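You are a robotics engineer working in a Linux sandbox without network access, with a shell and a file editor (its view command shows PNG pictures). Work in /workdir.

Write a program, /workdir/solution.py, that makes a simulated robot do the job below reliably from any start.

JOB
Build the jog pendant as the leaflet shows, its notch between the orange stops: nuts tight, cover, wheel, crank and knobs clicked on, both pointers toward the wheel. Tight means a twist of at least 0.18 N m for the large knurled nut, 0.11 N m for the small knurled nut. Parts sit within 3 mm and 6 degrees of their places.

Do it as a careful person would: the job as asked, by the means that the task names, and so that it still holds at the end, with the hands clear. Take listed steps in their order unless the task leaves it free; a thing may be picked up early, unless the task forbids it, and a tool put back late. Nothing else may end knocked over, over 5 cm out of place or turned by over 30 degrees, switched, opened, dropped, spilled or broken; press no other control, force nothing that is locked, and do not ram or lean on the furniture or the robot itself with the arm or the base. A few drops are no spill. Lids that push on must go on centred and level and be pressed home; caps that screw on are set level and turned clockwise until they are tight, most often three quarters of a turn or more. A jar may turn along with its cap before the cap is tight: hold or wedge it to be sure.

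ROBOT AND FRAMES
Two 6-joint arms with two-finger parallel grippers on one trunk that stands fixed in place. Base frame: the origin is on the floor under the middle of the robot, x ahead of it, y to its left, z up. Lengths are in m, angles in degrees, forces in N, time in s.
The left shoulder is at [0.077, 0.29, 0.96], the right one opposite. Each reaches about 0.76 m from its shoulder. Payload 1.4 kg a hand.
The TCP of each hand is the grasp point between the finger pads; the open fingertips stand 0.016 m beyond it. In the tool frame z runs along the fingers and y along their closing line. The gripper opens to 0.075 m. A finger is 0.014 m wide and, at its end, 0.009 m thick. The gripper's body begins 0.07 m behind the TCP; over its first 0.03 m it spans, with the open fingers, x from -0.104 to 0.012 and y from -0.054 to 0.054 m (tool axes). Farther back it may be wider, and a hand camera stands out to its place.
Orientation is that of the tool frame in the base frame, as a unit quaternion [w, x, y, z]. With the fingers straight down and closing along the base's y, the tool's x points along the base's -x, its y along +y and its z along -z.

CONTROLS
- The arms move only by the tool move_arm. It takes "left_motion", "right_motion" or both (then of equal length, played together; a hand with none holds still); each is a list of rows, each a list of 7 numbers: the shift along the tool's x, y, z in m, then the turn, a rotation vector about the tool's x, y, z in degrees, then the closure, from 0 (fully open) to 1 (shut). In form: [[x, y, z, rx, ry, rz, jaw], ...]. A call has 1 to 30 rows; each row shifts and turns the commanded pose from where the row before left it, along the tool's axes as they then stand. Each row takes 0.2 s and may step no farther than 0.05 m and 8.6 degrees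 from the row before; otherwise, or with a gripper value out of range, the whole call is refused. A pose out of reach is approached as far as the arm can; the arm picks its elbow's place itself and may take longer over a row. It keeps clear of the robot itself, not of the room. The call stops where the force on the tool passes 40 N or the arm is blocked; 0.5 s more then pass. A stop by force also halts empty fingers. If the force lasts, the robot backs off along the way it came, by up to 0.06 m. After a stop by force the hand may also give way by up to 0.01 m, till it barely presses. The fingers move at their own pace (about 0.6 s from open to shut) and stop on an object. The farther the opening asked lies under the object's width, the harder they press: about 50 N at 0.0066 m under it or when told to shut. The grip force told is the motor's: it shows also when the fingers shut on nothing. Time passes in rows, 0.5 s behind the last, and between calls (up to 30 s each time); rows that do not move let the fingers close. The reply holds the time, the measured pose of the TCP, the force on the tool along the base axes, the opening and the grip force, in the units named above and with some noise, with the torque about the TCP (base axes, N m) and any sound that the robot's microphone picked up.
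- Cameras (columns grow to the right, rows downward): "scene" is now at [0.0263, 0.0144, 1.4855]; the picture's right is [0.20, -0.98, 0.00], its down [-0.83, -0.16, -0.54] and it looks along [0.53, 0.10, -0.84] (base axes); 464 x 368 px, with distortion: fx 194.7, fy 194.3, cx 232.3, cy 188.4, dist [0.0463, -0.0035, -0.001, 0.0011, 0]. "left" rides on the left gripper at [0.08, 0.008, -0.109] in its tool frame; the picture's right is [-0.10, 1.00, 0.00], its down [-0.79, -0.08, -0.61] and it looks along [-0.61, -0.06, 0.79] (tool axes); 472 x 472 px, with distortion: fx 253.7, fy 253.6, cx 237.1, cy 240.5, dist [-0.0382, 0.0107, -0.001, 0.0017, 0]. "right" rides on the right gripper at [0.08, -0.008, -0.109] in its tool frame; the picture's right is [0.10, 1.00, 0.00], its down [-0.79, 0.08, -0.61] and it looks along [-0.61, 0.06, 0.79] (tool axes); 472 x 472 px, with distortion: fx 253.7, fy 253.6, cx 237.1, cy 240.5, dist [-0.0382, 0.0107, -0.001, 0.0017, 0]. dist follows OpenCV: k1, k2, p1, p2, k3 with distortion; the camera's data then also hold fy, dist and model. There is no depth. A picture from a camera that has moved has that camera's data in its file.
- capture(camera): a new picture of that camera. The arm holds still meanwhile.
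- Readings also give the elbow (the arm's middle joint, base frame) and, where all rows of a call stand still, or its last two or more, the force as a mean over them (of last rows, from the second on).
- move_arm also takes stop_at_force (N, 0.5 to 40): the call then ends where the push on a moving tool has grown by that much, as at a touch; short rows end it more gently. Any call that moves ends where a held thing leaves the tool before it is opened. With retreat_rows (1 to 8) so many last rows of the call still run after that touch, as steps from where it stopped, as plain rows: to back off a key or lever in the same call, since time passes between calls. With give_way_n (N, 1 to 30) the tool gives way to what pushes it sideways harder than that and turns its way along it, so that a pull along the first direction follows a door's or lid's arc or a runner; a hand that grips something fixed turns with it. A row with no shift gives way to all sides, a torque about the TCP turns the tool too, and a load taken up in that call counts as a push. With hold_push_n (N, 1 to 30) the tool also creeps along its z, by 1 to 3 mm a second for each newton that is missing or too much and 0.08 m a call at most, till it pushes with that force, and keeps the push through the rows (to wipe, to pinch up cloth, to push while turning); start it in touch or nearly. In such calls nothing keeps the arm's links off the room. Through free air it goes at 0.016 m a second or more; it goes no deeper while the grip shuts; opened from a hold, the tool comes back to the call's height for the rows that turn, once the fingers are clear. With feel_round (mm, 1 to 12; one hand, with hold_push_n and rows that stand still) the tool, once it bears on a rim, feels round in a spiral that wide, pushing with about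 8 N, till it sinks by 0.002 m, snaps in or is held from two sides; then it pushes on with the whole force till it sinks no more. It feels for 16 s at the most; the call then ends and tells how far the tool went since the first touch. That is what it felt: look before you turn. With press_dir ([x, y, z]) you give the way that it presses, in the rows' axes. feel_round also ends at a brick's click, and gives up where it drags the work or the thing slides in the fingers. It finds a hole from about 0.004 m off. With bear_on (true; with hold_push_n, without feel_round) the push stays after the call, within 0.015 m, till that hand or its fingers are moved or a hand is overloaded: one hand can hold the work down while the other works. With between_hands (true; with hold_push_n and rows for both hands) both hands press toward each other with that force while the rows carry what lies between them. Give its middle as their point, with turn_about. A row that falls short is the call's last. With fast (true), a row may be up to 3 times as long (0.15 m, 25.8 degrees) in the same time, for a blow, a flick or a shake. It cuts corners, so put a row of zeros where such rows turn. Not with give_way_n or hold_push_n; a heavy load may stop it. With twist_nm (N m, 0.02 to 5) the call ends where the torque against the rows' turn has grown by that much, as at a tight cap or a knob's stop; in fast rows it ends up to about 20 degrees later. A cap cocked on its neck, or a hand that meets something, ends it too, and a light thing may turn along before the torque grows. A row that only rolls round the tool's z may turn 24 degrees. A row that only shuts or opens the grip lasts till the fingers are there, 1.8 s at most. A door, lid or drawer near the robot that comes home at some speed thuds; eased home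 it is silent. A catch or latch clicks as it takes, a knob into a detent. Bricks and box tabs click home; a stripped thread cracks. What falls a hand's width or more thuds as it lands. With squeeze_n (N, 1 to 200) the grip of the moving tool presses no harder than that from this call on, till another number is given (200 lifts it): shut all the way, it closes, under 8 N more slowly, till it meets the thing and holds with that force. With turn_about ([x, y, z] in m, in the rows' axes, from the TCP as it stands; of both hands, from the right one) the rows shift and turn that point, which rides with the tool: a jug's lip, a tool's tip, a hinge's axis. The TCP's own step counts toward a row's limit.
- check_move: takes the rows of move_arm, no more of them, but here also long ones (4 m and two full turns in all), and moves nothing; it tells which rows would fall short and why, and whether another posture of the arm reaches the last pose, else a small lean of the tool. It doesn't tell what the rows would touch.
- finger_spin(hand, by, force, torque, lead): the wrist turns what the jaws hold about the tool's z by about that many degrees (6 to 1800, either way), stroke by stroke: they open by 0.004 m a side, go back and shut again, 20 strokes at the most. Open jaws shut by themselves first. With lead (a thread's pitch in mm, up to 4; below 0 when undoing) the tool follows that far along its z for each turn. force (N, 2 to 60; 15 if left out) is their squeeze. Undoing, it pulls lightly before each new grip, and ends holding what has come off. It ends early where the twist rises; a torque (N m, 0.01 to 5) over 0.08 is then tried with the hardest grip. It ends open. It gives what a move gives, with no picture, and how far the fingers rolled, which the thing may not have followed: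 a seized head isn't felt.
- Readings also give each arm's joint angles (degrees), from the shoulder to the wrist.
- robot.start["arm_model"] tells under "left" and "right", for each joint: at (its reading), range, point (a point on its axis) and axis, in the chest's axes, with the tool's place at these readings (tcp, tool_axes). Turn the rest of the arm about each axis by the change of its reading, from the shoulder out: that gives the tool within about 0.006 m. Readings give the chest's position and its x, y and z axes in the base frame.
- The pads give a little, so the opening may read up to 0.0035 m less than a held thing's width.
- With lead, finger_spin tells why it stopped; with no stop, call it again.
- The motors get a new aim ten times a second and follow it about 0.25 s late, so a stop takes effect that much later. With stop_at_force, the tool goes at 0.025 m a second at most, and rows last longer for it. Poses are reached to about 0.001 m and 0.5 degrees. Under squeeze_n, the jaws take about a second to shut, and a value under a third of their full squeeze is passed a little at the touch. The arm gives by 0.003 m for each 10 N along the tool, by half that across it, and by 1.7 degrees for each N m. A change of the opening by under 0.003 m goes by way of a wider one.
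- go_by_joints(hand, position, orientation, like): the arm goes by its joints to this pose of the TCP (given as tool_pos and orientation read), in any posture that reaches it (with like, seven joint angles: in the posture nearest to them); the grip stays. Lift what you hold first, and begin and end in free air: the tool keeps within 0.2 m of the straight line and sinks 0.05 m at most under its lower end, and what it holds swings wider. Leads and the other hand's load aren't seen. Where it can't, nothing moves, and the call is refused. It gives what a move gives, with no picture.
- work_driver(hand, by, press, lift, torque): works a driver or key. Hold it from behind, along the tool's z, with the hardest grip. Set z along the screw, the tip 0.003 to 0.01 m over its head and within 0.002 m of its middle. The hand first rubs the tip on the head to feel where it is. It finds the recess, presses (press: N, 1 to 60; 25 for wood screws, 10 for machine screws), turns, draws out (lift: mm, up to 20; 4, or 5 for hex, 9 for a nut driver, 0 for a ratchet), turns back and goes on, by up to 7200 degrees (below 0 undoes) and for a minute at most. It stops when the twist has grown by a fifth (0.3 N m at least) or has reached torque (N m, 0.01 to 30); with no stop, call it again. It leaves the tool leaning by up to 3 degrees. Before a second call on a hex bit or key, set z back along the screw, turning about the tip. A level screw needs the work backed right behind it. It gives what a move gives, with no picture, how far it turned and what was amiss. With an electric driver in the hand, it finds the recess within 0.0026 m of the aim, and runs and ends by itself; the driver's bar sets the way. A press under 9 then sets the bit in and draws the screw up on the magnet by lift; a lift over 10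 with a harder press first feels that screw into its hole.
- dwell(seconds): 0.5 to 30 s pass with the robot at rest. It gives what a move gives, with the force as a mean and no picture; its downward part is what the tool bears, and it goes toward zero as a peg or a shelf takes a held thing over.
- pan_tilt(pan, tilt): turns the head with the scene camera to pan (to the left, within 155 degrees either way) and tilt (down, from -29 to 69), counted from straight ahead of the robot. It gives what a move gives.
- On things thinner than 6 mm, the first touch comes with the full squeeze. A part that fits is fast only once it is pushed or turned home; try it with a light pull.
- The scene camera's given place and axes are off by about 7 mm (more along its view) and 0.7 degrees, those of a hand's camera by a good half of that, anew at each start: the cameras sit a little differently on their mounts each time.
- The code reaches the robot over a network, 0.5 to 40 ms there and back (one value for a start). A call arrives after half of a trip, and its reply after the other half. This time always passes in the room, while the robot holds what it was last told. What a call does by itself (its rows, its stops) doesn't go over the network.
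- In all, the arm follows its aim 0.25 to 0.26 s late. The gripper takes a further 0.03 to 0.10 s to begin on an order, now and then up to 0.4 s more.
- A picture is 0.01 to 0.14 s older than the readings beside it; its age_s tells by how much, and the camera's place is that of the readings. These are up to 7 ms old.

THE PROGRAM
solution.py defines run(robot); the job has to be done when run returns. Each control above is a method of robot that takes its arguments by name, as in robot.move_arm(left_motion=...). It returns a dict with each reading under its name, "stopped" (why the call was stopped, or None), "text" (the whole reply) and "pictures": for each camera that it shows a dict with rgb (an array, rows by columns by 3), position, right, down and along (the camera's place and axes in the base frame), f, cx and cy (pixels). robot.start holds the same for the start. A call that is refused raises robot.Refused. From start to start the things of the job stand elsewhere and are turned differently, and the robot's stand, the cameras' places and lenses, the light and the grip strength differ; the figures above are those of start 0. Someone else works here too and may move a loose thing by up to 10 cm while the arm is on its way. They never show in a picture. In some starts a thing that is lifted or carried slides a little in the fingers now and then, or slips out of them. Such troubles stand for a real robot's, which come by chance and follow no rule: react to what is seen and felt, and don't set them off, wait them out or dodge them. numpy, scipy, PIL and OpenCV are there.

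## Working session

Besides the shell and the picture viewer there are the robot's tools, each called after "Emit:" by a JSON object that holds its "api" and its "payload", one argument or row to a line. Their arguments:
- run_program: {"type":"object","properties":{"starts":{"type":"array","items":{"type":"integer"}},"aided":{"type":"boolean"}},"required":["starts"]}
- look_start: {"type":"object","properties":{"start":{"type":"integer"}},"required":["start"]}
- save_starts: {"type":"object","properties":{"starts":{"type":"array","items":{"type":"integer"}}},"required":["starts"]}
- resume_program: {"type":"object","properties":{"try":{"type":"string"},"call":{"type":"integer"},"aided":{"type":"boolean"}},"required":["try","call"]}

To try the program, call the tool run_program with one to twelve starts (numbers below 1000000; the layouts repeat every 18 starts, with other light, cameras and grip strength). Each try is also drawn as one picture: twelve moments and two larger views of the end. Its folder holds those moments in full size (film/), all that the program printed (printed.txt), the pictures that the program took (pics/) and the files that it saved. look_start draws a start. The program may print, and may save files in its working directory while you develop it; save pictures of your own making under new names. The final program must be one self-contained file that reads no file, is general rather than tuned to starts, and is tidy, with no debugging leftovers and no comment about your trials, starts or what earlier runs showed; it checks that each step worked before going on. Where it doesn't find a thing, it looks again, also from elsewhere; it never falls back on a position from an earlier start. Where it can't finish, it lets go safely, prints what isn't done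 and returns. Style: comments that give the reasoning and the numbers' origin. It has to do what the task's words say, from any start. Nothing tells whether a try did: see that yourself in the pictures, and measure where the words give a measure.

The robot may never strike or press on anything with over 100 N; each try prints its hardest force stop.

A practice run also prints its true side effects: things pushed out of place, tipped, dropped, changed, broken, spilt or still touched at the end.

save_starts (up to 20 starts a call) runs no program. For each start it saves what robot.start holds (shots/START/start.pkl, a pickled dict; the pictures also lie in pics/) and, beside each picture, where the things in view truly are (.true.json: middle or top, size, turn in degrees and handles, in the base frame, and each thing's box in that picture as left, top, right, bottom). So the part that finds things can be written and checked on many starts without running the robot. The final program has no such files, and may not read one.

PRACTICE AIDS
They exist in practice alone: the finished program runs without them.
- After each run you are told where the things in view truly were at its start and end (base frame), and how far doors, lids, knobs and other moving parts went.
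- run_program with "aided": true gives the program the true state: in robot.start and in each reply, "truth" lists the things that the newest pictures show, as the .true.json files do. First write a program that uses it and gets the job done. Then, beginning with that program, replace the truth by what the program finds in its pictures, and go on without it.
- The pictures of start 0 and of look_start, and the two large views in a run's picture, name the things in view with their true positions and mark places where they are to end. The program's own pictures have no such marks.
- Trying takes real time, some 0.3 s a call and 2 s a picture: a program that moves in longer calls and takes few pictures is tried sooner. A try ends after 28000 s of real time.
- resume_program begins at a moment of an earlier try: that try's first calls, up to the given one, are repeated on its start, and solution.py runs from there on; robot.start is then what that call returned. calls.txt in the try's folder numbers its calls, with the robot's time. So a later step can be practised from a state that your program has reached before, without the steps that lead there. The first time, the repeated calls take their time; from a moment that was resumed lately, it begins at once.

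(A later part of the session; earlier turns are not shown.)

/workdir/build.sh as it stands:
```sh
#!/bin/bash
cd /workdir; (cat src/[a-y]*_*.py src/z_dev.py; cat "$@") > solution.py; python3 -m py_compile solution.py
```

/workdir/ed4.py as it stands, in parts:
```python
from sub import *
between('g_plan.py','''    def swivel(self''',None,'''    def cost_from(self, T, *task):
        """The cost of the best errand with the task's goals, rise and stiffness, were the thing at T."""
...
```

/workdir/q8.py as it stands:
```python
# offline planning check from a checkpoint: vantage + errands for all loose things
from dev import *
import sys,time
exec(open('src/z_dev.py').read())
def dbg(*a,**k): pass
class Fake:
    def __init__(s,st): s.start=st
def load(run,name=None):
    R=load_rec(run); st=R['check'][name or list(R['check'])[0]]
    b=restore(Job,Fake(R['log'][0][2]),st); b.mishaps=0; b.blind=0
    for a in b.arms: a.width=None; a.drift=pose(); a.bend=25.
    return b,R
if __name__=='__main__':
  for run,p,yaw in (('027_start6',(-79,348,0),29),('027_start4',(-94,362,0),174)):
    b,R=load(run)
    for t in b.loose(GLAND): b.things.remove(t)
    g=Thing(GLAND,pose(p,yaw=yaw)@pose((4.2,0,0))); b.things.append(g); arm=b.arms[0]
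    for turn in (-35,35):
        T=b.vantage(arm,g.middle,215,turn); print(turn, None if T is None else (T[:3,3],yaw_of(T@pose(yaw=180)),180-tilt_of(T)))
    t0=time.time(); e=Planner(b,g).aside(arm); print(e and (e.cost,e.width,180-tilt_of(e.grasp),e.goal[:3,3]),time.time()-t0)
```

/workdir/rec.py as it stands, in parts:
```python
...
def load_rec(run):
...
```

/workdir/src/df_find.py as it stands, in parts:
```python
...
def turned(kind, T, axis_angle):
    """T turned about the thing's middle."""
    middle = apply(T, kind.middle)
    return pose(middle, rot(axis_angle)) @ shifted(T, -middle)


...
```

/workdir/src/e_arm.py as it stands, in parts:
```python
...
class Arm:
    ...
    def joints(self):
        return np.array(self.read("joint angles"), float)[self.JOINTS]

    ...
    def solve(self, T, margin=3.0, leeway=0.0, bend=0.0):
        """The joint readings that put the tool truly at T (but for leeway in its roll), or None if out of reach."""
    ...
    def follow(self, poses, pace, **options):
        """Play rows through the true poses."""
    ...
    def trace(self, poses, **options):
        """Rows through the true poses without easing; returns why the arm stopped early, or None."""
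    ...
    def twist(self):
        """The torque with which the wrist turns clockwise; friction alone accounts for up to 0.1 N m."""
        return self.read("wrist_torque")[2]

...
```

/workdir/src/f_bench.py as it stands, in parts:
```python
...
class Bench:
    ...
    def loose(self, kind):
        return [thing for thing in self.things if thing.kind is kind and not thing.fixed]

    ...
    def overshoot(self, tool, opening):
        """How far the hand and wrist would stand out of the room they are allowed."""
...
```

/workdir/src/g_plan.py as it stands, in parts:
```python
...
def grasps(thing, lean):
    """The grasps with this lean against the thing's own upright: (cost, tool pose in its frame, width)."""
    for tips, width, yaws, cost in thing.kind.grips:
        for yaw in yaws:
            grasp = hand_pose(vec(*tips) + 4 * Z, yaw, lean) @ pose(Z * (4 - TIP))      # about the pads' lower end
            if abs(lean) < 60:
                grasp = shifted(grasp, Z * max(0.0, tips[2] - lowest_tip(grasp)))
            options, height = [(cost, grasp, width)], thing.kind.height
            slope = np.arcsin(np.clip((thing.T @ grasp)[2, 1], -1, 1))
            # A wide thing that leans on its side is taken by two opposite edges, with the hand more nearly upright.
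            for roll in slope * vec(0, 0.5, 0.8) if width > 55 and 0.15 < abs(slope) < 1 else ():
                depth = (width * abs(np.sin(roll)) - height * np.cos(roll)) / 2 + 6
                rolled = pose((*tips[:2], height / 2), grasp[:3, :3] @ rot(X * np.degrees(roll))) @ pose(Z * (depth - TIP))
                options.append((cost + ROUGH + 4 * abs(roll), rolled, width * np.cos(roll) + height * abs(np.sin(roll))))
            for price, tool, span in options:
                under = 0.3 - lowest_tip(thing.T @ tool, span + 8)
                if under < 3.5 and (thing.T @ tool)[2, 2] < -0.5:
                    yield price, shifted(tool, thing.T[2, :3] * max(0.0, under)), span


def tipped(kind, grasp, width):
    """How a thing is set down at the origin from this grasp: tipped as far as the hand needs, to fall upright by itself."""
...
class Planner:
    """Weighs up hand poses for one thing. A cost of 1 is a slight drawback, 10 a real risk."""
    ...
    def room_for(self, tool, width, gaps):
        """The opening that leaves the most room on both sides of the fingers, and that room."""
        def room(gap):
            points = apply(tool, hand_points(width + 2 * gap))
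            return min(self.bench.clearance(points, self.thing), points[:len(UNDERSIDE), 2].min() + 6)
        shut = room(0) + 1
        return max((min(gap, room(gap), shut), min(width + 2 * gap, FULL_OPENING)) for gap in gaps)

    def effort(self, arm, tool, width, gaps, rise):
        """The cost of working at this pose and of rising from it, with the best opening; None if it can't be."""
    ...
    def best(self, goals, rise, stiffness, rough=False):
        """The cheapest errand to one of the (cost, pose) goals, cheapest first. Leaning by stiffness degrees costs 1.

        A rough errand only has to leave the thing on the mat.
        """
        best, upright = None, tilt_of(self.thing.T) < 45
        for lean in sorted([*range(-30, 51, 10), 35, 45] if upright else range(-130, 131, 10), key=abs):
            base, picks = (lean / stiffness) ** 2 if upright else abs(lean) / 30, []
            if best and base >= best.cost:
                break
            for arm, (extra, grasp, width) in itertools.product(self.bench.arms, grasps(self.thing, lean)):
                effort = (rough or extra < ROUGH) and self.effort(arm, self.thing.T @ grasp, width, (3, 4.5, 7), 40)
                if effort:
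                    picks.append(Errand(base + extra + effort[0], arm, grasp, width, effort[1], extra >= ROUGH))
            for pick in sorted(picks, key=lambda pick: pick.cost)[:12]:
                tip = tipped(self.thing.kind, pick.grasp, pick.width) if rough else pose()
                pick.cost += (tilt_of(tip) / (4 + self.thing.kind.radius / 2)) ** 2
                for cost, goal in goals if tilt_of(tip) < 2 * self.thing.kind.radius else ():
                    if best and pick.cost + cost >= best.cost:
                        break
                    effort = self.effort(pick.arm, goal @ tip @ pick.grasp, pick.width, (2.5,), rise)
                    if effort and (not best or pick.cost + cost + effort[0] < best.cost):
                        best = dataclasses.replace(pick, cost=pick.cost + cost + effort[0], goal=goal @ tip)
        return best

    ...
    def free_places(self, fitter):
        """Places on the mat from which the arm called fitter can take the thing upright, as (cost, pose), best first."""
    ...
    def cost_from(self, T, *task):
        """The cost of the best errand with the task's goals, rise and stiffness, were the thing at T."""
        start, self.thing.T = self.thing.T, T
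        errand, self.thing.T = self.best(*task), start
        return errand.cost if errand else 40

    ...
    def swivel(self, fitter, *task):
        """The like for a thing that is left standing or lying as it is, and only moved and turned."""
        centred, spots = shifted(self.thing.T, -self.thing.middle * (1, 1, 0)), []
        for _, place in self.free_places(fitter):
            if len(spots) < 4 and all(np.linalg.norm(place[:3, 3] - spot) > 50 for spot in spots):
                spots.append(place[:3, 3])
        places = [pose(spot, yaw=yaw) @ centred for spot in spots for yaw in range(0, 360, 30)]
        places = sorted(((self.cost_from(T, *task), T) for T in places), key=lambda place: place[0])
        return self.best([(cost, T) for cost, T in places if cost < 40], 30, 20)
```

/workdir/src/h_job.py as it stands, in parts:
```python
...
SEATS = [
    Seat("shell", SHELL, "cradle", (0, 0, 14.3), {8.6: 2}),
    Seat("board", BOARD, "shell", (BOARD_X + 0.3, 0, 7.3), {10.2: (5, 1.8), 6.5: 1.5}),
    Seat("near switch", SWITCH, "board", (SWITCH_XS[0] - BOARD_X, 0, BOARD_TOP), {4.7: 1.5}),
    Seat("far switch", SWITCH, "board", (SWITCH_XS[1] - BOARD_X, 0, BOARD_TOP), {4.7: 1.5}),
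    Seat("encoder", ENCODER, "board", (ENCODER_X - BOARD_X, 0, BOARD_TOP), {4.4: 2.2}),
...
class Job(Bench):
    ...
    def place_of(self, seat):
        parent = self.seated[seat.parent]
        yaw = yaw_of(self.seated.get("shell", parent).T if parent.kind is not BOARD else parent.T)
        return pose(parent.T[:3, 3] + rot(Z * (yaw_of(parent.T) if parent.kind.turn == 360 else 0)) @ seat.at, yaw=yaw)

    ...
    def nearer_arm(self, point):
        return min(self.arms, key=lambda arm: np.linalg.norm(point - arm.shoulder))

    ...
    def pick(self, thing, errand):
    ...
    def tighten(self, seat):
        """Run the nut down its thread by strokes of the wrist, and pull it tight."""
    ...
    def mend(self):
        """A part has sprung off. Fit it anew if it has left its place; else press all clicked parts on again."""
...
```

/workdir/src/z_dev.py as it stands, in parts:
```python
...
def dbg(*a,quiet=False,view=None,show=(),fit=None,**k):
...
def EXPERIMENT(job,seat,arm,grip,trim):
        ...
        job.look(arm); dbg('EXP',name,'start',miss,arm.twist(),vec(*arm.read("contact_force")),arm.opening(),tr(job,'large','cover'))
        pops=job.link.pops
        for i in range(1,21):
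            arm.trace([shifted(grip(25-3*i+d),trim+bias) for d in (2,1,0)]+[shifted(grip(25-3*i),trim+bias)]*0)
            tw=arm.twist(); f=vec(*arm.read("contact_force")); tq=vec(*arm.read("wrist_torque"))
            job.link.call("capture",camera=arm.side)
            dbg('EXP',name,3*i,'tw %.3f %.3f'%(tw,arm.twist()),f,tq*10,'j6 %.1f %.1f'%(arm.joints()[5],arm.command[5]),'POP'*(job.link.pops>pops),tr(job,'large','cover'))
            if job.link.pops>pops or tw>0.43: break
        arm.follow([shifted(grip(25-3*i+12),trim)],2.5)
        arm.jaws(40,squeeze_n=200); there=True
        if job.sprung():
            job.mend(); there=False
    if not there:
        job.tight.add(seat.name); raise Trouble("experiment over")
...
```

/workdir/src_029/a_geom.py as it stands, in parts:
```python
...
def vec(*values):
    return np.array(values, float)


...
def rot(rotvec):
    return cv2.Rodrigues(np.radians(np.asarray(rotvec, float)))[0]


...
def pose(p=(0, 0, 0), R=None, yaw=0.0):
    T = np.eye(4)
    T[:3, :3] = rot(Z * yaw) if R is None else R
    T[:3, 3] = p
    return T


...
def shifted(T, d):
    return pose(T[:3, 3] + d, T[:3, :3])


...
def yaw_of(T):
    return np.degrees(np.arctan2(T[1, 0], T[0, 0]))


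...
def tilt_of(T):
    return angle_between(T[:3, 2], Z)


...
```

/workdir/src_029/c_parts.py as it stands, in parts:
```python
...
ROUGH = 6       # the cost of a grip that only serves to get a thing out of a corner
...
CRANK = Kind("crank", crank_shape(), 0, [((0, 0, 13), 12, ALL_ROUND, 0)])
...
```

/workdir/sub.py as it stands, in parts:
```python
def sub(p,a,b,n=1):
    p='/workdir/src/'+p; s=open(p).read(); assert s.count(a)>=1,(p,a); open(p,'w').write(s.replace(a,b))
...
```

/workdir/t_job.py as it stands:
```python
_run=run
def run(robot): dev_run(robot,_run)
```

```bash
cd /workdir && cat > q30.py <<'EOF'
from q8 import *
np.set_printoptions(precision=0,suppress=True,linewidth=200)
R=load_rec('029_start4')
j,R=load('029_start4',list(R['check'])[-1]); t=j.loose(CRANK)[0]; print(t.T[:3,3],tilt_of(t.T),yaw_of(t.T),[a.shoulder for a in j.arms])
seat=SEATS[-1]; place=j.place_of(seat)
task=[(0, place @ pose(yaw=yaw)) for yaw in range(0, 360, 15)], seat.entry + 12, seat.stiffness
P=Planner(j,t); t0=time.time()
centred = shifted(t.T, -t.middle * (1, 1, 0))
for spot in ((-60,-120),(-60,-200),(0,-200),(-60,150),(30,200),(60,-150)):
    print(spot,vec(*[P.cost_from(pose((*spot,0),yaw=y)@centred,*task) for y in range(0,360,30)]),time.time()-t0)
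print([p[:3,3] for c,p in P.free_places(j.arms[0])][:200:12])
for lean in range(-130,131,10):
    r=[(P.effort(j.arms[1],t.T@g,w,(3,4.5,7),40)) for c,g,w in grasps(t,lean)]
    print(lean,len(r),[round(x[0],1) for x in r if x])
EOF
python3 q30.py
```

```text
[  -1. -332.    5.] 86.55931621524384 165.03169618032595 [array([-386.,  274.,  184.]), array([-364., -336.,  172.])]
(-60, -120) [5. 4. 6. 5. 5. 3. 3. 3. 5. 6. 6. 4.] 6.869205474853516
(-60, -200) [40. 40. 40. 40. 40. 40. 40. 40. 40. 40. 40. 40.] 10.923067808151245
(0, -200) [5. 5. 5. 6. 4. 3. 3. 3. 3. 3. 3. 4.] 13.945621490478516
(-60, 150) [40.  5.  4.  5.  3.  3.  3.  2.  2.  3.  4. 40.] 17.25852918624878
(30, 200) [4. 5. 4. 4. 3. 4. 4. 4. 3. 3. 4. 5.] 20.73925018310547
(60, -150) [ 5.  5.  5.  5.  4.  3.  7. 40. 40.  8.  4.  4.] 24.536195755004883
[array([-115., -125.,    0.]), array([ -85., -110.,    0.]), array([-100., -125.,    0.]), array([-100., -110.,    0.]), array([-70., -95.,   0.]), array([-115., -110.,    0.]), array([-85., -95.,   0.]), array([-100.,  -95.,    0.]), array([-55., -80.,   0.]), array([-70., -80.,   0.]), array([-115.,  -95.,    0.]), array([-85., -80.,   0.])]
-130 1 []
-120 1 []
-110 1 []
-100 1 []
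-90 1 []
-80 1 []
-70 1 []
-60 1 []
-50 1 []
-40 1 []
-30 1 []
-20 0 []
-10 0 []
0 0 []
10 0 []
20 0 []
30 1 []
40 1 []
50 1 []
60 1 []
70 1 []
80 1 []
90 1 []
100 1 []
110 1 []
120 1 []
130 1 []
```

```bash
cd /workdir && cat > q30.py <<'EOF'
from q8 import *
np.set_printoptions(precision=0,suppress=True,linewidth=200)
R=load_rec('029_start4')
j,R=load('029_start4',list(R['check'])[-1]); t=j.loose(CRANK)[0]; print(t.T[:3,3],tilt_of(t.T),yaw_of(t.T),t.T[:3,:3]*10,j.edges)
print([(o.kind.name,(o.T[:3,3]).round()) for o in j.things if o is not t and np.linalg.norm(o.middle-t.middle)<150])
P=Planner(j,t); arm=j.arms[1]
for lean in range(-130,131,10):
    for c,g,w in grasps(t,lean):
        T=t.T@g; print(lean,'yaw %.0f'%yaw_of(T@pose(yaw=180)),arm.solve(T,4.0),'room',P.room_for(T,w,(3,4.5,7)),'over %.0f'%j.overshoot(T,20), T[:3,3])
EOF
python3 q30.py; grep -n "crank" runs/029_start4/log.txt | cut -c1-200 | head
```

```text
[  -1. -332.    5.] 86.55931621524384 165.03169618032595 [[ -1.  -3.  -9.]
 [  0.  -9.   3.]
 [-10.   0.   1.]] (array([-128., -370.]), array([270., 372.]))
[('crank block', array([ -69., -289.,   -1.])), ('ring peg', array([ -65., -205.,   -0.]))]
-130 yaw -19 None room (np.float64(2.8514746288820163), 26) over 60 [  -8. -329.   18.]
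-120 yaw -19 [-4. 76. 46. 83. 83. 13.] room (7, 26) over 52 [ -10. -329.   19.]
-110 yaw -19 [-3. 63. 67. 66. 85. 14.] room (7, 26) over 48 [ -12. -328.   19.]
-100 yaw -19 [-2. 52. 83. 50. 88. 16.] room (7, 26) over 42 [ -14. -327.   19.]
-90 yaw -19 [-1. 43. 98. 36. 90. 18.] room (7, 26) over 35 [ -16. -326.   19.]
-80 yaw -19 [  1.  35. 111.  21.  94.  19.] room (7, 26) over 28 [ -18. -326.   19.]
-70 yaw -19 [  2.  28. 122.   7.  97.  20.] room (7, 26) over 20 [ -21. -325.   19.]
-60 yaw -19 [  5.  23. 133.  -8. 101.  21.] room (7, 26) over 12 [ -23. -324.   19.]
-50 yaw -19 None room (7, 26) over 2 [ -28. -322.   18.]
-40 yaw -18 None room (7, 26) over -5 [ -29. -322.   17.]
-30 yaw -18 None room (np.float64(-17.27948683504069), 26) over -12 [ -30. -322.   16.]
30 yaw 162 None room (np.float64(-26.671619196837838), 26) over -6 [ -30. -322.   16.]
40 yaw 162 None room (np.float64(-4.240830283475354), 26) over -10 [ -29. -322.   17.]
50 yaw 161 None room (np.float64(-6.026067175509107), 18) over -13 [ -28. -322.   18.]
60 yaw 161 None room (np.float64(-5.620558086346822), 18) over -15 [ -23. -324.   19.]
70 yaw 161 None room (np.float64(-1.081460484168021), 18) over -10 [ -21. -325.   19.]
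80 yaw 161 None room (np.float64(2.175910383464265), 26) over -2 [ -18. -326.   19.]
90 yaw 161 None room (np.float64(4.168622213913757), 26) over 5 [ -16. -326.   19.]
100 yaw 161 None room (7, 26) over 12 [ -14. -327.   19.]
110 yaw 161 None room (7, 26) over 18 [ -12. -328.   19.]
120 yaw 161 None room (7, 26) over 28 [ -10. -329.   19.]
130 yaw 161 None room (7, 26) over 40 [  -8. -329.   18.]
57:  83  102s found cover 0.68 wheel 0.67 block 0.65 l nut 0.63 knob 0.63 g peg 0.61 shell 0.61 e nut 0.61 knob 0.60  ring 0.59 board 0.56 witch 0.55 coder 0.54 l nut 0.54 gland 0.52 witch 0.47 crank 
2222:1742 2636s inspect crank 0.41 [1.0 -0.6 -0.2 0.3 -0.0 0.4] tilt 86.50 [-12.4 -328.2 5.2] #555
2224:1742 2636s TROUBLE no arm can take the crank to its place
2228:1748 2650s inspect crank 0.47 [-0.1 -0.3 -0.4 -0.0 -0.1 -0.1] tilt 86.57 [-12.4 -328.5 4.9] #557
2230:1748 2650s TROUBLE no arm can take the crank to its place
2234:1754 2661s inspect crank 0.46 [0.3 0.3 -0.0 0.0 0.0 0.3] tilt 86.56 [-12.1 -328.2 4.8] #559
2236:1754 2661s TROUBLE no arm can take the crank to its place
2240:1760 2674s inspect crank 0.44 [0.2 -1.0 0.1 -0.1 0.0 -0.7] tilt 86.57 [-11.8 -329.0 4.9] #561
2242:1760 2674s TROUBLE no arm can take the crank to its place
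2246:1766 2687s inspect crank 0.48 [-0.1 -0.9 0.1 0.0 0.1 -0.9] tilt 86.51 [-11.9 -329.7 5.0] #563
```

```bash
cd /workdir && cat > ed5.py <<'EOF'
from sub import *
sub('g_plan.py','''            for price, tool, span in options:
''','''            # A rod that lies on its side may be taken askew: it turns into line as the fingers shut.
            for askew in (-25, 25) if thing.kind is CRANK and tilt_of(thing.T) > 45 else ():
                options.append((ROUGH, pose(tips, rot(thing.T[2, :3] * askew)) @ shifted(grasp, -vec(*tips)), width + 8))
            for price, tool, span in options:
''')
sub('g_plan.py','''                tip = tipped(self.thing.kind, pick.grasp, pick.width) if rough else pose()
''','''                tip = tipped(self.thing.kind, pick.grasp, pick.width) if rough and self.thing.kind is not CRANK else pose()
''')
sub('g_plan.py','''if cost < 40], 30, 20)''','''if cost < 40], 30, 20, rough=True)''')
EOF
python3 ed5.py; ./build.sh t_job.py; cat > q30.py <<'EOF'
from q8 import *
np.set_printoptions(precision=0,suppress=True,linewidth=200)
R=load_rec('029_start4')
j,R=load('029_start4',list(R['check'])[-1]); t=j.loose(CRANK)[0]; print(t.T[:3,3],tilt_of(t.T),yaw_of(t.T))
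seat=SEATS[-1]; place=j.place_of(seat)
task=[(0, place @ pose(yaw=yaw)) for yaw in range(0, 360, 15)], seat.entry + 12, seat.stiffness
P=Planner(j,t); t0=time.time(); e=P.best(*task); print(e and e.cost,time.time()-t0)
e=P.swivel(j.nearer_arm(place[:3,3]),*task); print(e.cost,e.arm.side,e.goal[:3,3],yaw_of(e.goal),tilt_of(e.goal),tilt_of(t.T@e.grasp),yaw_of(t.T@e.grasp@pose(yaw=180)),e.width,e.opening,time.time()-t0)
t.T=e.goal; e=Planner(j,t).best(*task); print(e.cost,e.arm.side,tilt_of(t.T@e.grasp),tilt_of(e.goal@e.grasp),e.arm.solve(t.T@e.grasp),e.arm.solve(e.goal@e.grasp))
EOF
python3 q30.py
```

```text
[  -1. -332.    5.] 86.55931621524384 165.03169618032595
None 0.37306666374206543
12.332004507368238 right [   1. -287.    5.] 75.03169618032595 86.55931621524384 173.43681970542414 6.296628667289204 20 34 13.017006158828735
2.3412696924304837 right 143.44010719720845 130.0 [ 26.  71.  58.  71. 116. -39.] [ 36.  30. 111. -19.  84.  -6.]
```

```bash
cd /workdir && cat > smoke.py <<'EOF'
# kinematic smoke test: no pictures
from q8 import *
np.set_printoptions(precision=1,suppress=True,linewidth=200)
def stub(j,pop_at=None):
    n=[0]
    def call(name,**k):
        n[0]+=1; r=dict(stopped=None,text='')
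        for a in j.arms:
            if f'{a.side}_motion' in k:
                q=np.zeros(7); q[a.JOINTS]=a.command; j.link.state[f'{a.side}_joint angles']=list(q)
                j.link.state[f'{a.side}_opening']=(a.span or 24)/1000
                for row in k[f'{a.side}_motion']:
                    lim=3 if k.get('fast') else 1
                    assert np.linalg.norm(row[:3])<=0.05*lim and np.linalg.norm(row[3:6])<=8.6*lim,row
                if 'twist_nm' in k and j.turned.get('large nut',0)>1060: r['stopped']='torque'; a.command=a.command*0.1+0.9*a.before
                a.before=a.command
                q[a.JOINTS]=a.command; j.link.state[f'{a.side}_joint angles']=list(q)
        return r
    j.link.call=call; j.look=lambda a:True; j.two_views=lambda *a:[1]; j.measure_seated=lambda *a:(np.zeros(6),0.5)
    return n
if __name__=='__main__':
    j,R=load('029_start4','large nut on'); n=stub(j)
    import dev
    g=Job.tighten.__globals__; g['EXPERIMENT']=EXPERIMENT; g['tr']=lambda *a:''; tr=lambda *a:''
    j.tighten(SEATS[10]); print(n,j.tight,j.turned)
    j.link.pops+=1
    try: j.mend()
    except Trouble as e: print(e,n)
EOF
python3 smoke.py; cat dev.py | head -30
```

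```text
[253] {'near nut', 'large nut', 'far nut'} {'near nut': np.float64(1134.5371634787552), 'far nut': np.float64(1183.404743092056), 'large nut': np.float64(1111.9478020924246)}
a part has sprung off and does not click on again [286]
from rec import *
from sheet import sheet,gam
import glob as _g
for f in sorted(_g.glob('/workdir/src/[a-y]*_*.py')): exec(open(f).read())
NAMES={'back shell':SHELL,'circuit board':BOARD,'rotary switch':SWITCH,'round encoder':ENCODER,'cable gland':GLAND,'front cover':COVER,'scale ring':RING,'small knurled nut':SMALL_NUT,'large knurled nut':LARGE_NUT,'hand wheel':WHEEL,'selector knob':KNOB,'crank handle':CRANK,'board rest':REST,'ring peg':PEG,'crank block':BLOCK,'assembly cradle':CRADLE}
def truth_T(t,C=np.eye(4)):
    k=NAMES[t['name']]; T=pose(np.array(t['centre'])*1000,yaw=t['yaw']+90)
    c=k.shape.corners; T=T@pose(-(c.min(0)*[1,1,0]+c.max(0))/2)
    return inv(C)@T
def draw(v,items,scale=2,g=0.6,bodies=()):
    im=cv2.resize(gam(v.rgb,g),None,fx=scale,fy=scale,interpolation=cv2.INTER_CUBIC)
    for it in items:
        _,uv,_=v.edges([it[:2]],bodies)
        for u in uv: cv2.circle(im,tuple(np.round(((u+.5)*scale-.5)*8).astype(int)),5,it[2] if len(it)>2 else (255,0,255),-1,cv2.LINE_AA,3)
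    return im[::-1,::-1]
def mkview(R,m,C):
    p=R['pic'](m[1]); v=View(p,inv(C)@m[2],[(s,inv(m[3])@T) for s,T in fingers_at(m[4])+[(PALM,pose())]]); v.rgb=p['rgb']; v.hand=m[5]; return v
def dbg(*a,**k): pass
KN={k.name:k for k in LOOSE_KINDS+[CRADLE]}
def getview(R,i):
    d=R['views'][i]; p=R['pic'](i); v=View(p,d['cam'],list(zip([FINGERS[-1],FINGERS[1],PALM],d['gripper']))); v.rgb=p['rgb']; v.index=i
    v.things=[(KN[n].shape,T) for n,T in d['things']]; v.named=d['things']; return v
def show(run,ids,cols=3,crop=None,scale=1,edges=True,g=0.6):
    R=load_rec(run) if isinstance(run,str) else run; ims=[]
    for i in ids:
        if i in R['views']:
            v=getview(R,i); im=cv2.resize(gam(v.rgb,g),None,fx=scale,fy=scale,interpolation=cv2.INTER_CUBIC)
            for k,it in enumerate(v.things if edges else []):
                _,uv,_=v.edges([it],v.things[:k]+v.things[k+1:])
                for u in uv: cv2.circle(im,tuple(np.round(((u+.5)*scale-.5)*8).astype(int)),4,(255,0,255) if k else (0,200,255),-1,cv2.LINE_AA,3)
```

```bash
cd /workdir && python3 - <<'EOF'
from sub import *
sub('z_dev.py','''        arm.follow([shifted(grip(25-3*i+12),trim)],2.5)
''','''        for b in (2,4,6,9):
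            arm.trace([shifted(grip(25-3*i+b),trim+bias)]); dbg('EXP back',b,'tw %.3f'%arm.twist(),'j6 %.1f %.1f'%(arm.joints()[5],arm.command[5]))
        arm.follow([shifted(grip(25-3*i+9),trim)],2.5)
''')
EOF
./build.sh t_job.py; python3 smoke.py; rm -rf src_030; cp -r src src_030
```

```text
[269] {'large nut', 'far nut', 'near nut'} {'near nut': np.float64(1134.5371634787552), 'far nut': np.float64(1183.404743092056), 'large nut': np.float64(1111.9478020924246)}
a part has sprung off and does not click on again [302]
```

Emit:
{"api": "run_program", "payload": {
  "starts": [23,24,31,32,35,22],
  "aided": true
}}

```text
start 23: the program ran to its end; ended at 2886 s after 1878 calls; force stops 0; side effects: none; picture: runs/030_start23/film.png
truly, at the start (base frame, m): back shell middle [0.39, 0.247, 0.749], turned -100.0 degrees; circuit board middle [0.395, 0.4, 0.762], turned -133.0 degrees; round encoder middle [0.526, 0.482, 0.763], turned -7.0 degrees; rotary switch middle [0.55, 0.42, 0.76], turned 86.0 degrees; rotary switch middle [0.524, 0.233, 0.76], turned 132.0 degrees; cable gland middle [0.547, 0.351, 0.747], turned -97.0 degrees; scale ring middle [0.563, -0.16, 0.743], turned -112.0 degrees; front cover middle [0.402, 0.019, 0.746], turned -88.0 degrees; large knurled nut middle [0.407, -0.092, 0.744], turned 103.0 degrees; hand wheel middle [0.48, -0.075, 0.747], turned 59.0 degrees; crank handle middle [0.528, 0.12, 0.753], turned 140.0 degrees; small knurled nut middle [0.405, -0.193, 0.744], turned -79.0 degrees; small knurled nut middle [0.481, -0.217, 0.744], turned 121.0 degrees; selector knob middle [0.513, 0.038, 0.748], turned -102.0 degrees; selector knob middle [0.576, 0.048, 0.748], turned -90.0 degrees; crank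 block middle [0.33, -0.16, 0.747], turned -90.0 degrees
truly, at the end (base frame, m): back shell middle [0.401, 0.129, 0.763], turned -90.0 degrees; cable gland middle [0.312, 0.129, 0.765], turned -90.0 degrees; scale ring middle [0.446, 0.13, 0.788], turned -116.0 degrees; front cover middle [0.401, 0.129, 0.779], turned -89.0 degrees; large knurled nut middle [0.447, 0.13, 0.795], turned 86.0 degrees; hand wheel middle [0.447, 0.13, 0.807], turned -91.0 degrees; crank handle middle [0.446, 0.115, 0.819], turned 140.0 degrees; small knurled nut middle [0.357, 0.129, 0.789], turned 71.0 degrees; small knurled nut middle [0.391, 0.129, 0.789], turned -57.0 degrees; selector knob middle [0.357, 0.129, 0.801], turned -91.0 degrees; selector knob middle [0.391, 0.129, 0.801], turned -90.0 degrees; board rest middle [0.354, 0.348, 0.748], turned -82.0 degrees; crank block middle [0.33, -0.16, 0.747], turned -90.0 degrees; assembly cradle middle [0.4, 0.13, 0.752], turned -90.0 degrees; ring peg middle [0.335, -0.075, 0.748], turned -90.0 degrees; pendant cord middle [0.539, -0.487, 1.065]
The pendant is built.
real 3695 cpu 342

start 24: the program ran to its end; ended at 2405 s after 1576 calls; force stops 0; side effects: none; picture: runs/030_start24/film.png
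truly, at the start (base frame, m): back shell middle [0.434, 0.237, 0.749], turned 90.0 degrees; circuit board middle [0.439, 0.502, 0.749], turned 89.0 degrees; round encoder middle [0.491, 0.356, 0.763], turned 3.0 degrees; rotary switch middle [0.523, 0.422, 0.76], turned -94.0 degrees; rotary switch middle [0.363, 0.407, 0.76], turned -26.0 degrees; cable gland middle [0.321, 0.478, 0.747], turned -61.0 degrees; scale ring middle [0.391, -0.051, 0.751], turned -50.0 degrees; front cover middle [0.361, 0.017, 0.746], turned -89.0 degrees; large knurled nut middle [0.391, -0.048, 0.744], turned -121.0 degrees; hand wheel middle [0.481, -0.079, 0.747], turned -96.0 degrees; crank handle middle [0.293, -0.036, 0.753], turned -126.0 degrees; small knurled nut middle [0.421, -0.185, 0.744], turned -89.0 degrees; small knurled nut middle [0.421, -0.131, 0.744], turned 152.0 degrees; selector knob middle [0.554, 0.129, 0.748], turned -141.0 degrees; selector knob middle [0.531, 0.027, 0.748], turned -73.0 degrees; ring peg middle [0.335, -0.075, 0.748], turned -90.0 degrees
truly, at the end (base frame, m): back shell middle [0.4, 0.129, 0.763], turned -90.0 degrees; cable gland middle [0.311, 0.13, 0.765], turned -90.0 degrees; scale ring middle [0.446, 0.131, 0.788], turned -45.0 degrees; front cover middle [0.4, 0.129, 0.779], turned -88.0 degrees; large knurled nut middle [0.446, 0.131, 0.795], turned -172.0 degrees; hand wheel middle [0.446, 0.131, 0.807], turned -90.0 degrees; crank handle middle [0.446, 0.116, 0.819], turned -108.0 degrees; small knurled nut middle [0.39, 0.129, 0.789], turned -41.0 degrees; small knurled nut middle [0.356, 0.128, 0.789], turned -175.0 degrees; selector knob middle [0.356, 0.128, 0.801], turned -87.0 degrees; selector knob middle [0.39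, 0.129, 0.801], turned -87.0 degrees; board rest middle [0.375, 0.34, 0.748], turned -90.0 degrees; crank block middle [0.33, -0.16, 0.747], turned -90.0 degrees; assembly cradle middle [0.4, 0.13, 0.752], turned -90.0 degrees; ring peg middle [0.335, -0.075, 0.748], turned -90.0 degrees; pendant cord middle [0.539, -0.487, 1.065]
Fitted, but not seen in the right place: gland.
real 2997 cpu 283

start 31: the program ran to its end; ended at 2219 s after 1521 calls; force stops 0; side effects: none; picture: runs/030_start31/film.png
truly, at the start (base frame, m): back shell middle [0.404, 0.132, 0.749], turned -88.0 degrees; circuit board middle [0.346, 0.212, 0.763], turned -96.0 degrees; round encoder middle [0.454, 0.346, 0.763], turned 45.0 degrees; rotary switch middle [0.327, 0.306, 0.76], turned -71.0 degrees; rotary switch middle [0.525, 0.102, 0.76], turned -176.0 degrees; cable gland middle [0.467, 0.221, 0.747], turned 0.0 degrees; scale ring middle [0.537, -0.252, 0.743], turned 91.0 degrees; front cover middle [0.405, -0.097, 0.746], turned -86.0 degrees; large knurled nut middle [0.41, -0.164, 0.744], turned -94.0 degrees; hand wheel middle [0.472, -0.173, 0.747], turned -79.0 degrees; crank handle middle [0.39, -0.206, 0.753], turned 53.0 degrees; small knurled nut middle [0.38, -0.279, 0.744], turned -67.0 degrees; small knurled nut middle [0.439, -0.249, 0.744], turned -55.0 degrees; selector knob middle [0.542, 0.018, 0.748], turned -114.0 degrees; selector knob middle [0.567, -0.079, 0.748], turned -68.0 degrees; ring peg middle [0.335, -0.175, 0.748], turned -90.0 degrees
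truly, at the end (base frame, m): back shell middle [0.4, 0.03, 0.763], turned -90.0 degrees; cable gland middle [0.311, 0.03, 0.765], turned -90.0 degrees; scale ring middle [0.445, 0.032, 0.788], turned 146.0 degrees; front cover middle [0.4, 0.03, 0.779], turned -89.0 degrees; large knurled nut middle [0.446, 0.031, 0.795], turned -110.0 degrees; hand wheel middle [0.446, 0.031, 0.807], turned -90.0 degrees; crank handle middle [0.446, 0.016, 0.819], turned 84.0 degrees; small knurled nut middle [0.39, 0.03, 0.789], turned -79.0 degrees; small knurled nut middle [0.356, 0.029, 0.789], turned 11.0 degrees; selector knob middle [0.356, 0.029, 0.801], turned -87.0 degrees; selector knob middle [0.39, 0.03, 0.801], turned -88.0 degrees; crank block middle [0.33, -0.26, 0.747], turned -90.0 degrees; board rest middle [0.375, 0.24, 0.748], turned -90.0 degrees; ring peg middle [0.335, -0.175, 0.748], turned -90.0 degrees; assembly cradle middle [0.4, 0.03, 0.752], turned -90.0 degrees; pendant cord middle [0.539, -0.587, 1.065]
Fitted, but not seen in the right place: gland.
real 2935 cpu 267

start 32: the program ran to its end; ended at 2706 s after 1751 calls; force stops 0; side effects: none; picture: runs/030_start32/film.png
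truly, at the start (base frame, m): back shell middle [0.465, 0.197, 0.749], turned -76.0 degrees; circuit board middle [0.459, 0.359, 0.759], turned 60.0 degrees; round encoder middle [0.622, 0.202, 0.763], turned -93.0 degrees; rotary switch middle [0.354, 0.276, 0.76], turned 119.0 degrees; rotary switch middle [0.428, 0.447, 0.76], turned -77.0 degrees; cable gland middle [0.676, 0.387, 0.747], turned -158.0 degrees; scale ring middle [0.462, -0.144, 0.748], turned 106.0 degrees; front cover middle [0.452, -0.039, 0.746], turned -83.0 degrees; large knurled nut middle [0.491, -0.131, 0.744], turned -95.0 degrees; hand wheel middle [0.607, -0.14, 0.747], turned -130.0 degrees; small knurled nut middle [0.544, -0.154, 0.744], turned -115.0 degrees; small knurled nut middle [0.535, -0.211, 0.744], turned -101.0 degrees; selector knob middle [0.604, 0.106, 0.748], turned -66.0 degrees; selector knob middle [0.588, 0.034, 0.748], turned 168.0 degrees; ring peg middle [0.385, -0.125, 0.748], turned -90.0 degrees; crank block middle [0.38, -0.21, 0.747], turned -90.0 degrees
truly, at the end (base frame, m): back shell middle [0.45, 0.08, 0.763], turned -90.0 degrees; cable gland middle [0.361, 0.08, 0.765], turned -90.0 degrees; scale ring middle [0.497, 0.081, 0.788], turned 132.0 degrees; front cover middle [0.45, 0.08, 0.779], turned -89.0 degrees; large knurled nut middle [0.496, 0.081, 0.795], turned -50.0 degrees; hand wheel middle [0.496, 0.081, 0.807], turned -87.0 degrees; crank handle middle [0.497, 0.066, 0.819], turned 122.0 degrees; small knurled nut middle [0.406, 0.079, 0.789], turned -79.0 degrees; small knurled nut middle [0.44, 0.08, 0.789], turned -67.0 degrees; selector knob middle [0.44, 0.08, 0.801], turned -88.0 degrees; selector knob middle [0.406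, 0.079, 0.801], turned -89.0 degrees; crank block middle [0.38, -0.21, 0.747], turned -90.0 degrees; board rest middle [0.467, 0.31, 0.748], turned -109.0 degrees; ring peg middle [0.385, -0.125, 0.748], turned -90.0 degrees; assembly cradle middle [0.45, 0.08, 0.752], turned -90.0 degrees; pendant cord middle [0.589, -0.537, 1.065]
The pendant is built.
real 3258 cpu 351

start 35: the program ran to its end; ended at 2445 s after 1554 calls; force stops 0; side effects: none; picture: runs/030_start35/film.png
truly, at the start (base frame, m): back shell middle [0.419, 0.231, 0.749], turned -89.0 degrees; circuit board middle [0.406, 0.377, 0.762], turned -110.0 degrees; round encoder middle [0.593, 0.229, 0.763], turned 74.0 degrees; rotary switch middle [0.63, 0.293, 0.76], turned -44.0 degrees; rotary switch middle [0.52, 0.362, 0.76], turned 38.0 degrees; cable gland middle [0.342, 0.423, 0.747], turned 144.0 degrees; scale ring middle [0.446, -0.052, 0.743], turned 16.0 degrees; front cover middle [0.427, 0.02, 0.746], turned -88.0 degrees; large knurled nut middle [0.481, -0.063, 0.747], turned -81.0 degrees; hand wheel middle [0.593, 0.05, 0.747], turned -84.0 degrees; crank handle middle [0.504, -0.119, 0.753], turned -73.0 degrees; small knurled nut middle [0.465, -0.168, 0.744], turned 41.0 degrees; small knurled nut middle [0.58, -0.112, 0.744], turned -106.0 degrees; selector knob middle [0.54, 0.034, 0.748], turned 62.0 degrees; selector knob middle [0.576, -0.022, 0.748], turned -87.0 degrees; assembly cradle middle [0.45, 0.13, 0.752], turned -90.0 degrees
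truly, at the end (base frame, m): back shell middle [0.45, 0.13, 0.763], turned -90.0 degrees; cable gland middle [0.361, 0.13, 0.765], turned -90.0 degrees; scale ring middle [0.496, 0.13, 0.788], turned -149.0 degrees; front cover middle [0.45, 0.13, 0.779], turned -90.0 degrees; hand wheel middle [0.496, 0.13, 0.807], turned -92.0 degrees; crank handle middle [0.496, 0.115, 0.819], turned -43.0 degrees; small knurled nut middle [0.44, 0.13, 0.789], turned 28.0 degrees; small knurled nut middle [0.406, 0.13, 0.789], turned -73.0 degrees; selector knob middle [0.406, 0.13, 0.801], turned -88.0 degrees; selector knob middle [0.44, 0.13, 0.801], turned -89.0 degrees; board rest middle [0.425, 0.332, 0.748], turned -92.0 degrees; crank block middle [0.38, -0.16, 0.747], turned -90.0 degrees; assembly cradle middle [0.45, 0.13, 0.752], turned -90.0 degrees; ring peg middle [0.385, -0.075, 0.748], turned -90.0 degrees; pendant cord middle [0.589, -0.487, 1.065]
truly, parts that move: axis knob turns from 0 (shut) to -135 (open) degrees: -0 at the start, -0 to -0 on the way, -0 at the end
The pendant is built.
real 3030 cpu 321

start 22: the program ran to its end; ended at 2668 s after 1718 calls; force stops 0; side effects: none; picture: runs/030_start22/film.png
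truly, at the start (base frame, m): back shell middle [0.397, 0.166, 0.749], turned -87.0 degrees; circuit board middle [0.471, 0.305, 0.765], turned -85.0 degrees; round encoder middle [0.533, 0.126, 0.763], turned 172.0 degrees; rotary switch middle [0.586, 0.332, 0.76], turned -138.0 degrees; rotary switch middle [0.53, 0.202, 0.76], turned 98.0 degrees; cable gland middle [0.356, 0.392, 0.747], turned 84.0 degrees; scale ring middle [0.461, -0.18, 0.743], turned 37.0 degrees; front cover middle [0.444, -0.083, 0.746], turned 92.0 degrees; large knurled nut middle [0.5, -0.16, 0.744], turned -107.0 degrees; hand wheel middle [0.565, -0.211, 0.747], turned -87.0 degrees; crank handle middle [0.437, -0.297, 0.746], turned -114.0 degrees; small knurled nut middle [0.444, -0.278, 0.744], turned -86.0 degrees; small knurled nut middle [0.6, -0.267, 0.744], turned -123.0 degrees; selector knob middle [0.598, -0.06, 0.748], turned -84.0 degrees; selector knob middle [0.586, -0.013, 0.748], turned 83.0 degrees; ring peg middle [0.385, -0.175, 0.748], turned -90.0 degrees
truly, at the end (base frame, m): back shell middle [0.45, 0.03, 0.763], turned -90.0 degrees; cable gland middle [0.361, 0.03, 0.765], turned -90.0 degrees; scale ring middle [0.496, 0.029, 0.788], turned 157.0 degrees; front cover middle [0.45, 0.03, 0.779], turned -90.0 degrees; large knurled nut middle [0.496, 0.03, 0.795], turned -108.0 degrees; hand wheel middle [0.496, 0.03, 0.807], turned -93.0 degrees; crank handle middle [0.496, 0.015, 0.819], turned 6.0 degrees; small knurled nut middle [0.406, 0.03, 0.789], turned -9.0 degrees; small knurled nut middle [0.44, 0.03, 0.789], turned -77.0 degrees; selector knob middle [0.44, 0.03, 0.801], turned -88.0 degrees; selector knob middle [0.406, 0.03, 0.801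], turned -90.0 degrees; crank block middle [0.38, -0.26, 0.747], turned -90.0 degrees; ring peg middle [0.385, -0.175, 0.748], turned -90.0 degrees; board rest middle [0.465, 0.274, 0.748], turned -85.0 degrees; assembly cradle middle [0.45, 0.03, 0.752], turned -90.0 degrees; pendant cord middle [0.589, -0.587, 1.065]
The pendant is built.
real 3248 cpu 351
```

```bash
cd /workdir; for s in 23 24 31 32 35 22; do echo == $s; grep -E "TROUBLE|relay" runs/030_start$s/log.txt | cut -c1-130; done; grep -h "EXP" runs/030_start23/log.txt | cut -c1-190
```

```text
== 23
 305  450s TROUBLE the left arm was stopped: stopped in row 7 (left hand): the held thing left the tool; the commanded pose is now
 330  496s TROUBLE the left arm was stopped: stopped in row 11 (left hand): the held thing left the tool; the commanded pose is no
 550  804s TROUBLE the gland does not go into its place
 699 1018s relay scale ring right 2.06 [20.0 -140.0 0.0] 30.00
 928 1398s TROUBLE a part has sprung off
 955 1442s relay small nut right 5.79 [-40.0 -155.0 0.0] -120.00
 982 1488s TROUBLE the right arm was stopped: stopped in row 20 (right hand): the held thing left the tool; the commanded pose is 
1223 1922s TROUBLE a part has sprung off
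1569 2415s TROUBLE experiment over
1576 2426s relay hand wheel right 1.25 [20.0 -140.0 0.0] 30.00
1664 2567s relay knob left 1.42 [65.0 -80.0 0.0] 0.00
1746 2698s relay knob left 3.64 [125.0 55.0 0.0] 0.00
== 24
  74  129s relay back shell left 1.86 [140.0 130.0 0.0] 90.00
 360  547s relay cable gland left 9.68 [-70.0 295.0 0.0] 90.00
1300 1992s TROUBLE experiment over
1307 2004s relay hand wheel right 0.65 [20.0 -155.0 0.0] 0.00
1437 2200s relay knob left 1.32 [80.0 -80.0 0.0] 0.00
== 31
1221 1795s TROUBLE experiment over
1278 1873s relay knob left 1.69 [125.0 85.0 0.0] 0.00
1363 1996s relay knob right 3.25 [5.0 -80.0 0.0] 30.00
== 32
 251  370s relay rotary switch left 9.98 [-70.0 280.0 0.0] -90.00
 267  396s TROUBLE the fingers did not get the rotary switch properly
 274  407s relay rotary switch left 9.05 [-100.0 250.0 0.0] -150.00
 443  646s relay cable gland left 11.43 [95.0 280.0 0.0] -60.00
 594  862s relay scale ring right 0.61 [-55.0 -125.0 0.0] 30.00
 635  940s TROUBLE the scale ring is no longer where it was
1043 1629s relay large nut right 0.66 [-55.0 -125.0 0.0] 30.00
1405 2171s TROUBLE experiment over
1413 2184s relay hand wheel right 3.40 [-25.0 -95.0 0.0] 0.00
1493 2310s relay knob right 5.59 [-10.0 -80.0 0.0] -120.00
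1559 2412s TROUBLE a part is not where it was thought to be
1624 2520s relay knob left 3.06 [65.0 85.0 0.0] 30.00
== 35
 172  266s relay rotary switch left 4.17 [95.0 160.0 0.0] 0.00
 377  537s relay cable gland left 2.08 [-100.0 280.0 0.0] -60.00
 531  759s relay large nut right 1.57 [5.0 -110.0 0.0] 30.00
 534  768s TROUBLE the large nut is no longer where it was
 781 1184s relay small nut right 0.90 [-40.0 -155.0 0.0] 30.00
1010 1572s relay large nut right 2.41 [20.0 -95.0 0.0] 0.00
1207 1904s TROUBLE a part has sprung off
1225 1937s relay hand wheel left 4.28 [5.0 -95.0 0.0] -30.00
1306 2063s relay knob left 2.97 [20.0 -95.0 0.0] 60.00
1397 2210s relay knob right 2.98 [20.0 -95.0 0.0] 0.00
== 22
 340  494s relay cable gland left 10.96 [-85.0 280.0 0.0] -90.00
 436  631s relay front cover right 3.59 [-70.0 145.0 0.0] -105.00
1253 1917s TROUBLE experiment over
1261 1929s relay hand wheel right 1.49 [-70.0 -95.0 0.0] 0.00
1359 2073s relay knob right 6.53 [5.0 85.0 0.0] -120.00
1450 2218s relay knob right 3.32 [-55.0 -80.0 0.0] 0.00
1528 2336s relay crank right 12.82 [-106.3 -134.8 4.7] 130.96
1575 2415s TROUBLE the right arm was stopped: out of reach
1406 2217s EXP none start [0.7 -1.1 0.7] 0.01 [0.3 -0.4 2.0] 24.30 cover [0 0 39] 0 0 d nut [46 0 55] -172 0
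1408 2219s EXP none 3 tw 0.260 0.260 [2.1 -2.2 2.9] [2.3 1.1 2.6] j6 40.8 39.4  cover [0 0 39] 0 0 d nut [46 0 55] -173 0
1410 2220s EXP none 6 tw 0.210 0.210 [-6.5 2.0 1.4] [0.9 -1.6 2.1] j6 37.7 36.4  cover [0 0 39] 0 0 d nut [46 0 55] -176 0
1412 2221s EXP none 9 tw 0.350 0.350 [-3.5 0.6 0.7] [1.4 0.1 3.5] j6 35.0 33.4  cover [0 0 39] 0 0 d nut [46 0 55] -179 0
1414 2222s EXP none 12 tw 0.390 0.390 [-6.3 1.3 1.6] [0.9 0.0 3.9] j6 32.0 30.4  cover [0 0 39] 0 0 d nut [46 0 55] 178 0
1416 2224s EXP none 15 tw 0.150 0.150 [1.7 -2.7 1.6] [0.6 1.1 1.5] j6 28.3 27.5 POP cover [0 1 39] -2 1 d nut [46 -1 55] 174 1
1417 2224s EXP back 2 tw -0.090 j6 28.7 29.4
1418 2225s EXP back 4 tw -0.090 j6 30.4 31.4
1419 2226s EXP back 6 tw -0.090 j6 32.3 33.4
1420 2227s EXP back 9 tw -0.180 j6 34.7 36.4
1451 2277s EXP down start [-0.2 0.5 1.2] 0.09 [1.8 -1.2 6.6] 25.00 cover [1 0 39] 1 0 d nut [47 1 55] 178 0
1453 2279s EXP down 3 tw 0.050 0.050 [0.0 -0.2 7.0] [-0.2 0.5 0.5] j6 40.8 40.6  cover [1 0 39] 1 0 d nut [47 1 55] 178 0
1455 2280s EXP down 6 tw 0.090 0.090 [-6.5 1.8 6.3] [1.2 0.8 0.9] j6 37.1 37.6  cover [1 0 39] 1 0 d nut [47 1 55] 178 0
1457 2281s EXP down 9 tw 0.160 0.160 [2.5 -1.9 6.5] [1.5 1.6 1.6] j6 34.7 34.6  cover [1 0 39] 1 0 d nut [47 1 55] 178 0
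1459 2282s EXP down 12 tw 0.190 0.190 [-2.1 0.2 5.1] [1.1 1.1 1.9] j6 32.6 31.6  cover [1 0 39] 1 0 d nut [47 1 55] 178 0
1461 2283s EXP down 15 tw 0.320 0.320 [0.9 -0.8 7.2] [0.9 1.0 3.2] j6 30.1 28.6  cover [1 0 39] 1 0 d nut [47 1 55] 177 0
1463 2285s EXP down 18 tw 0.500 0.500 [-0.4 -1.9 6.4] [0.6 0.5 5.0] j6 27.8 25.6  cover [1 0 39] 1 0 d nut [47 1 55] 175 0
1464 2285s EXP back 2 tw 0.190 j6 28.0 27.6
1465 2286s EXP back 4 tw -0.150 j6 28.5 29.6
1466 2287s EXP back 6 tw -0.180 j6 30.0 31.6
1467 2288s EXP back 9 tw -0.260 j6 31.7 34.6
1479 2298s EXP +y start [0.5 -1.5 -0.6] 0.07 [2.2 -2.6 0.4] 25.20 cover [0 0 39] 1 1 d nut [46 2 55] 177 1
1481 2300s EXP +y 3 tw 0.160 0.160 [0.8 -1.2 0.6] [0.6 1.0 1.6] j6 40.3 39.7  cover [0 0 39] 1 1 d nut [46 2 55] 177 1
1483 2301s EXP +y 6 tw 0.100 0.100 [-1.9 -0.5 -0.1] [0.8 0.4 1.0] j6 37.2 36.7  cover [0 0 39] 1 1 d nut [46 2 55] 177 1
1485 2302s EXP +y 9 tw 0.040 0.040 [1.5 -1.9 -0.1] [0.8 0.9 0.4] j6 33.8 33.6  cover [0 0 39] 1 1 d nut [46 2 55] 177 1
1487 2303s EXP +y 12 tw 0.150 0.150 [1.9 -1.9 0.3] [1.2 0.2 1.5] j6 31.7 30.7  cover [0 0 39] 1 1 d nut [46 2 55] 177 1
1489 2305s EXP +y 15 tw 0.320 0.320 [5.0 -3.9 0.4] [0.4 0.8 3.2] j6 29.2 27.7  cover [0 0 39] 1 1 d nut [46 2 56] 176 1
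1491 2306s EXP +y 18 tw 0.170 0.170 [1.0 -1.1 0.4] [0.6 0.7 1.7] j6 25.7 24.7 POP cover [0 1 40] 0 1 d nut [46 1 56] 175 1
1492 2307s EXP back 2 tw 0.010 j6 26.5 26.7
1493 2308s EXP back 4 tw 0.010 j6 28.2 28.7
1494 2309s EXP back 6 tw -0.040 j6 29.5 30.7
1495 2310s EXP back 9 tw -0.210 j6 32.2 33.6
1535 2368s EXP -y start [-1.0 1.3 0.9] -0.12 [-1.7 1.9 -0.2] 25.30 cover [0 0 39] 1 0 d nut [46 0 55] 176 0
1537 2370s EXP -y 3 tw 0.200 0.200 [2.4 -1.5 1.7] [0.7 0.4 2.0] j6 41.6 41.0  cover [1 0 39] 0 0 d nut [47 0 55] 175 0
1539 2371s EXP -y 6 tw 0.090 0.090 [2.7 -0.1 0.9] [0.8 0.6 0.9] j6 38.6 38.0  cover [1 0 39] 0 0 d nut [47 0 55] 175 0
1541 2372s EXP -y 9 tw 0.010 0.010 [1.0 0.1 0.3] [1.1 1.2 0.1] j6 34.7 35.0  cover [0 0 39] 0 0 d nut [46 0 55] 175 0
1543 2374s EXP -y 12 tw 0.040 0.040 [-3.4 3.6 0.7] [-0.7 -1.3 0.4] j6 32.4 32.0  cover [0 0 39] 0 0 d nut [46 0 55] 175 0
1545 2376s EXP -y 15 tw 0.200 0.200 [0.1 1.0 1.6] [-0.5 -0.4 2.0] j6 30.6 29.0  cover [1 0 39] 0 0 d nut [47 0 55] 175 0
1547 2377s EXP -y 18 tw 0.140 0.140 [-2.4 1.6 0.1] [0.3 -0.3 1.4] j6 27.3 26.0 POP cover [1 0 39] -3 0 d nut [47 -3 55] 172 0
1548 2378s EXP back 2 tw 0.010 j6 28.1 28.0
1549 2379s EXP back 4 tw -0.050 j6 29.9 30.0
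1550 2380s EXP back 6 tw -0.080 j6 31.4 32.0
1551 2380s EXP back 9 tw -0.170 j6 33.9 35.0
```

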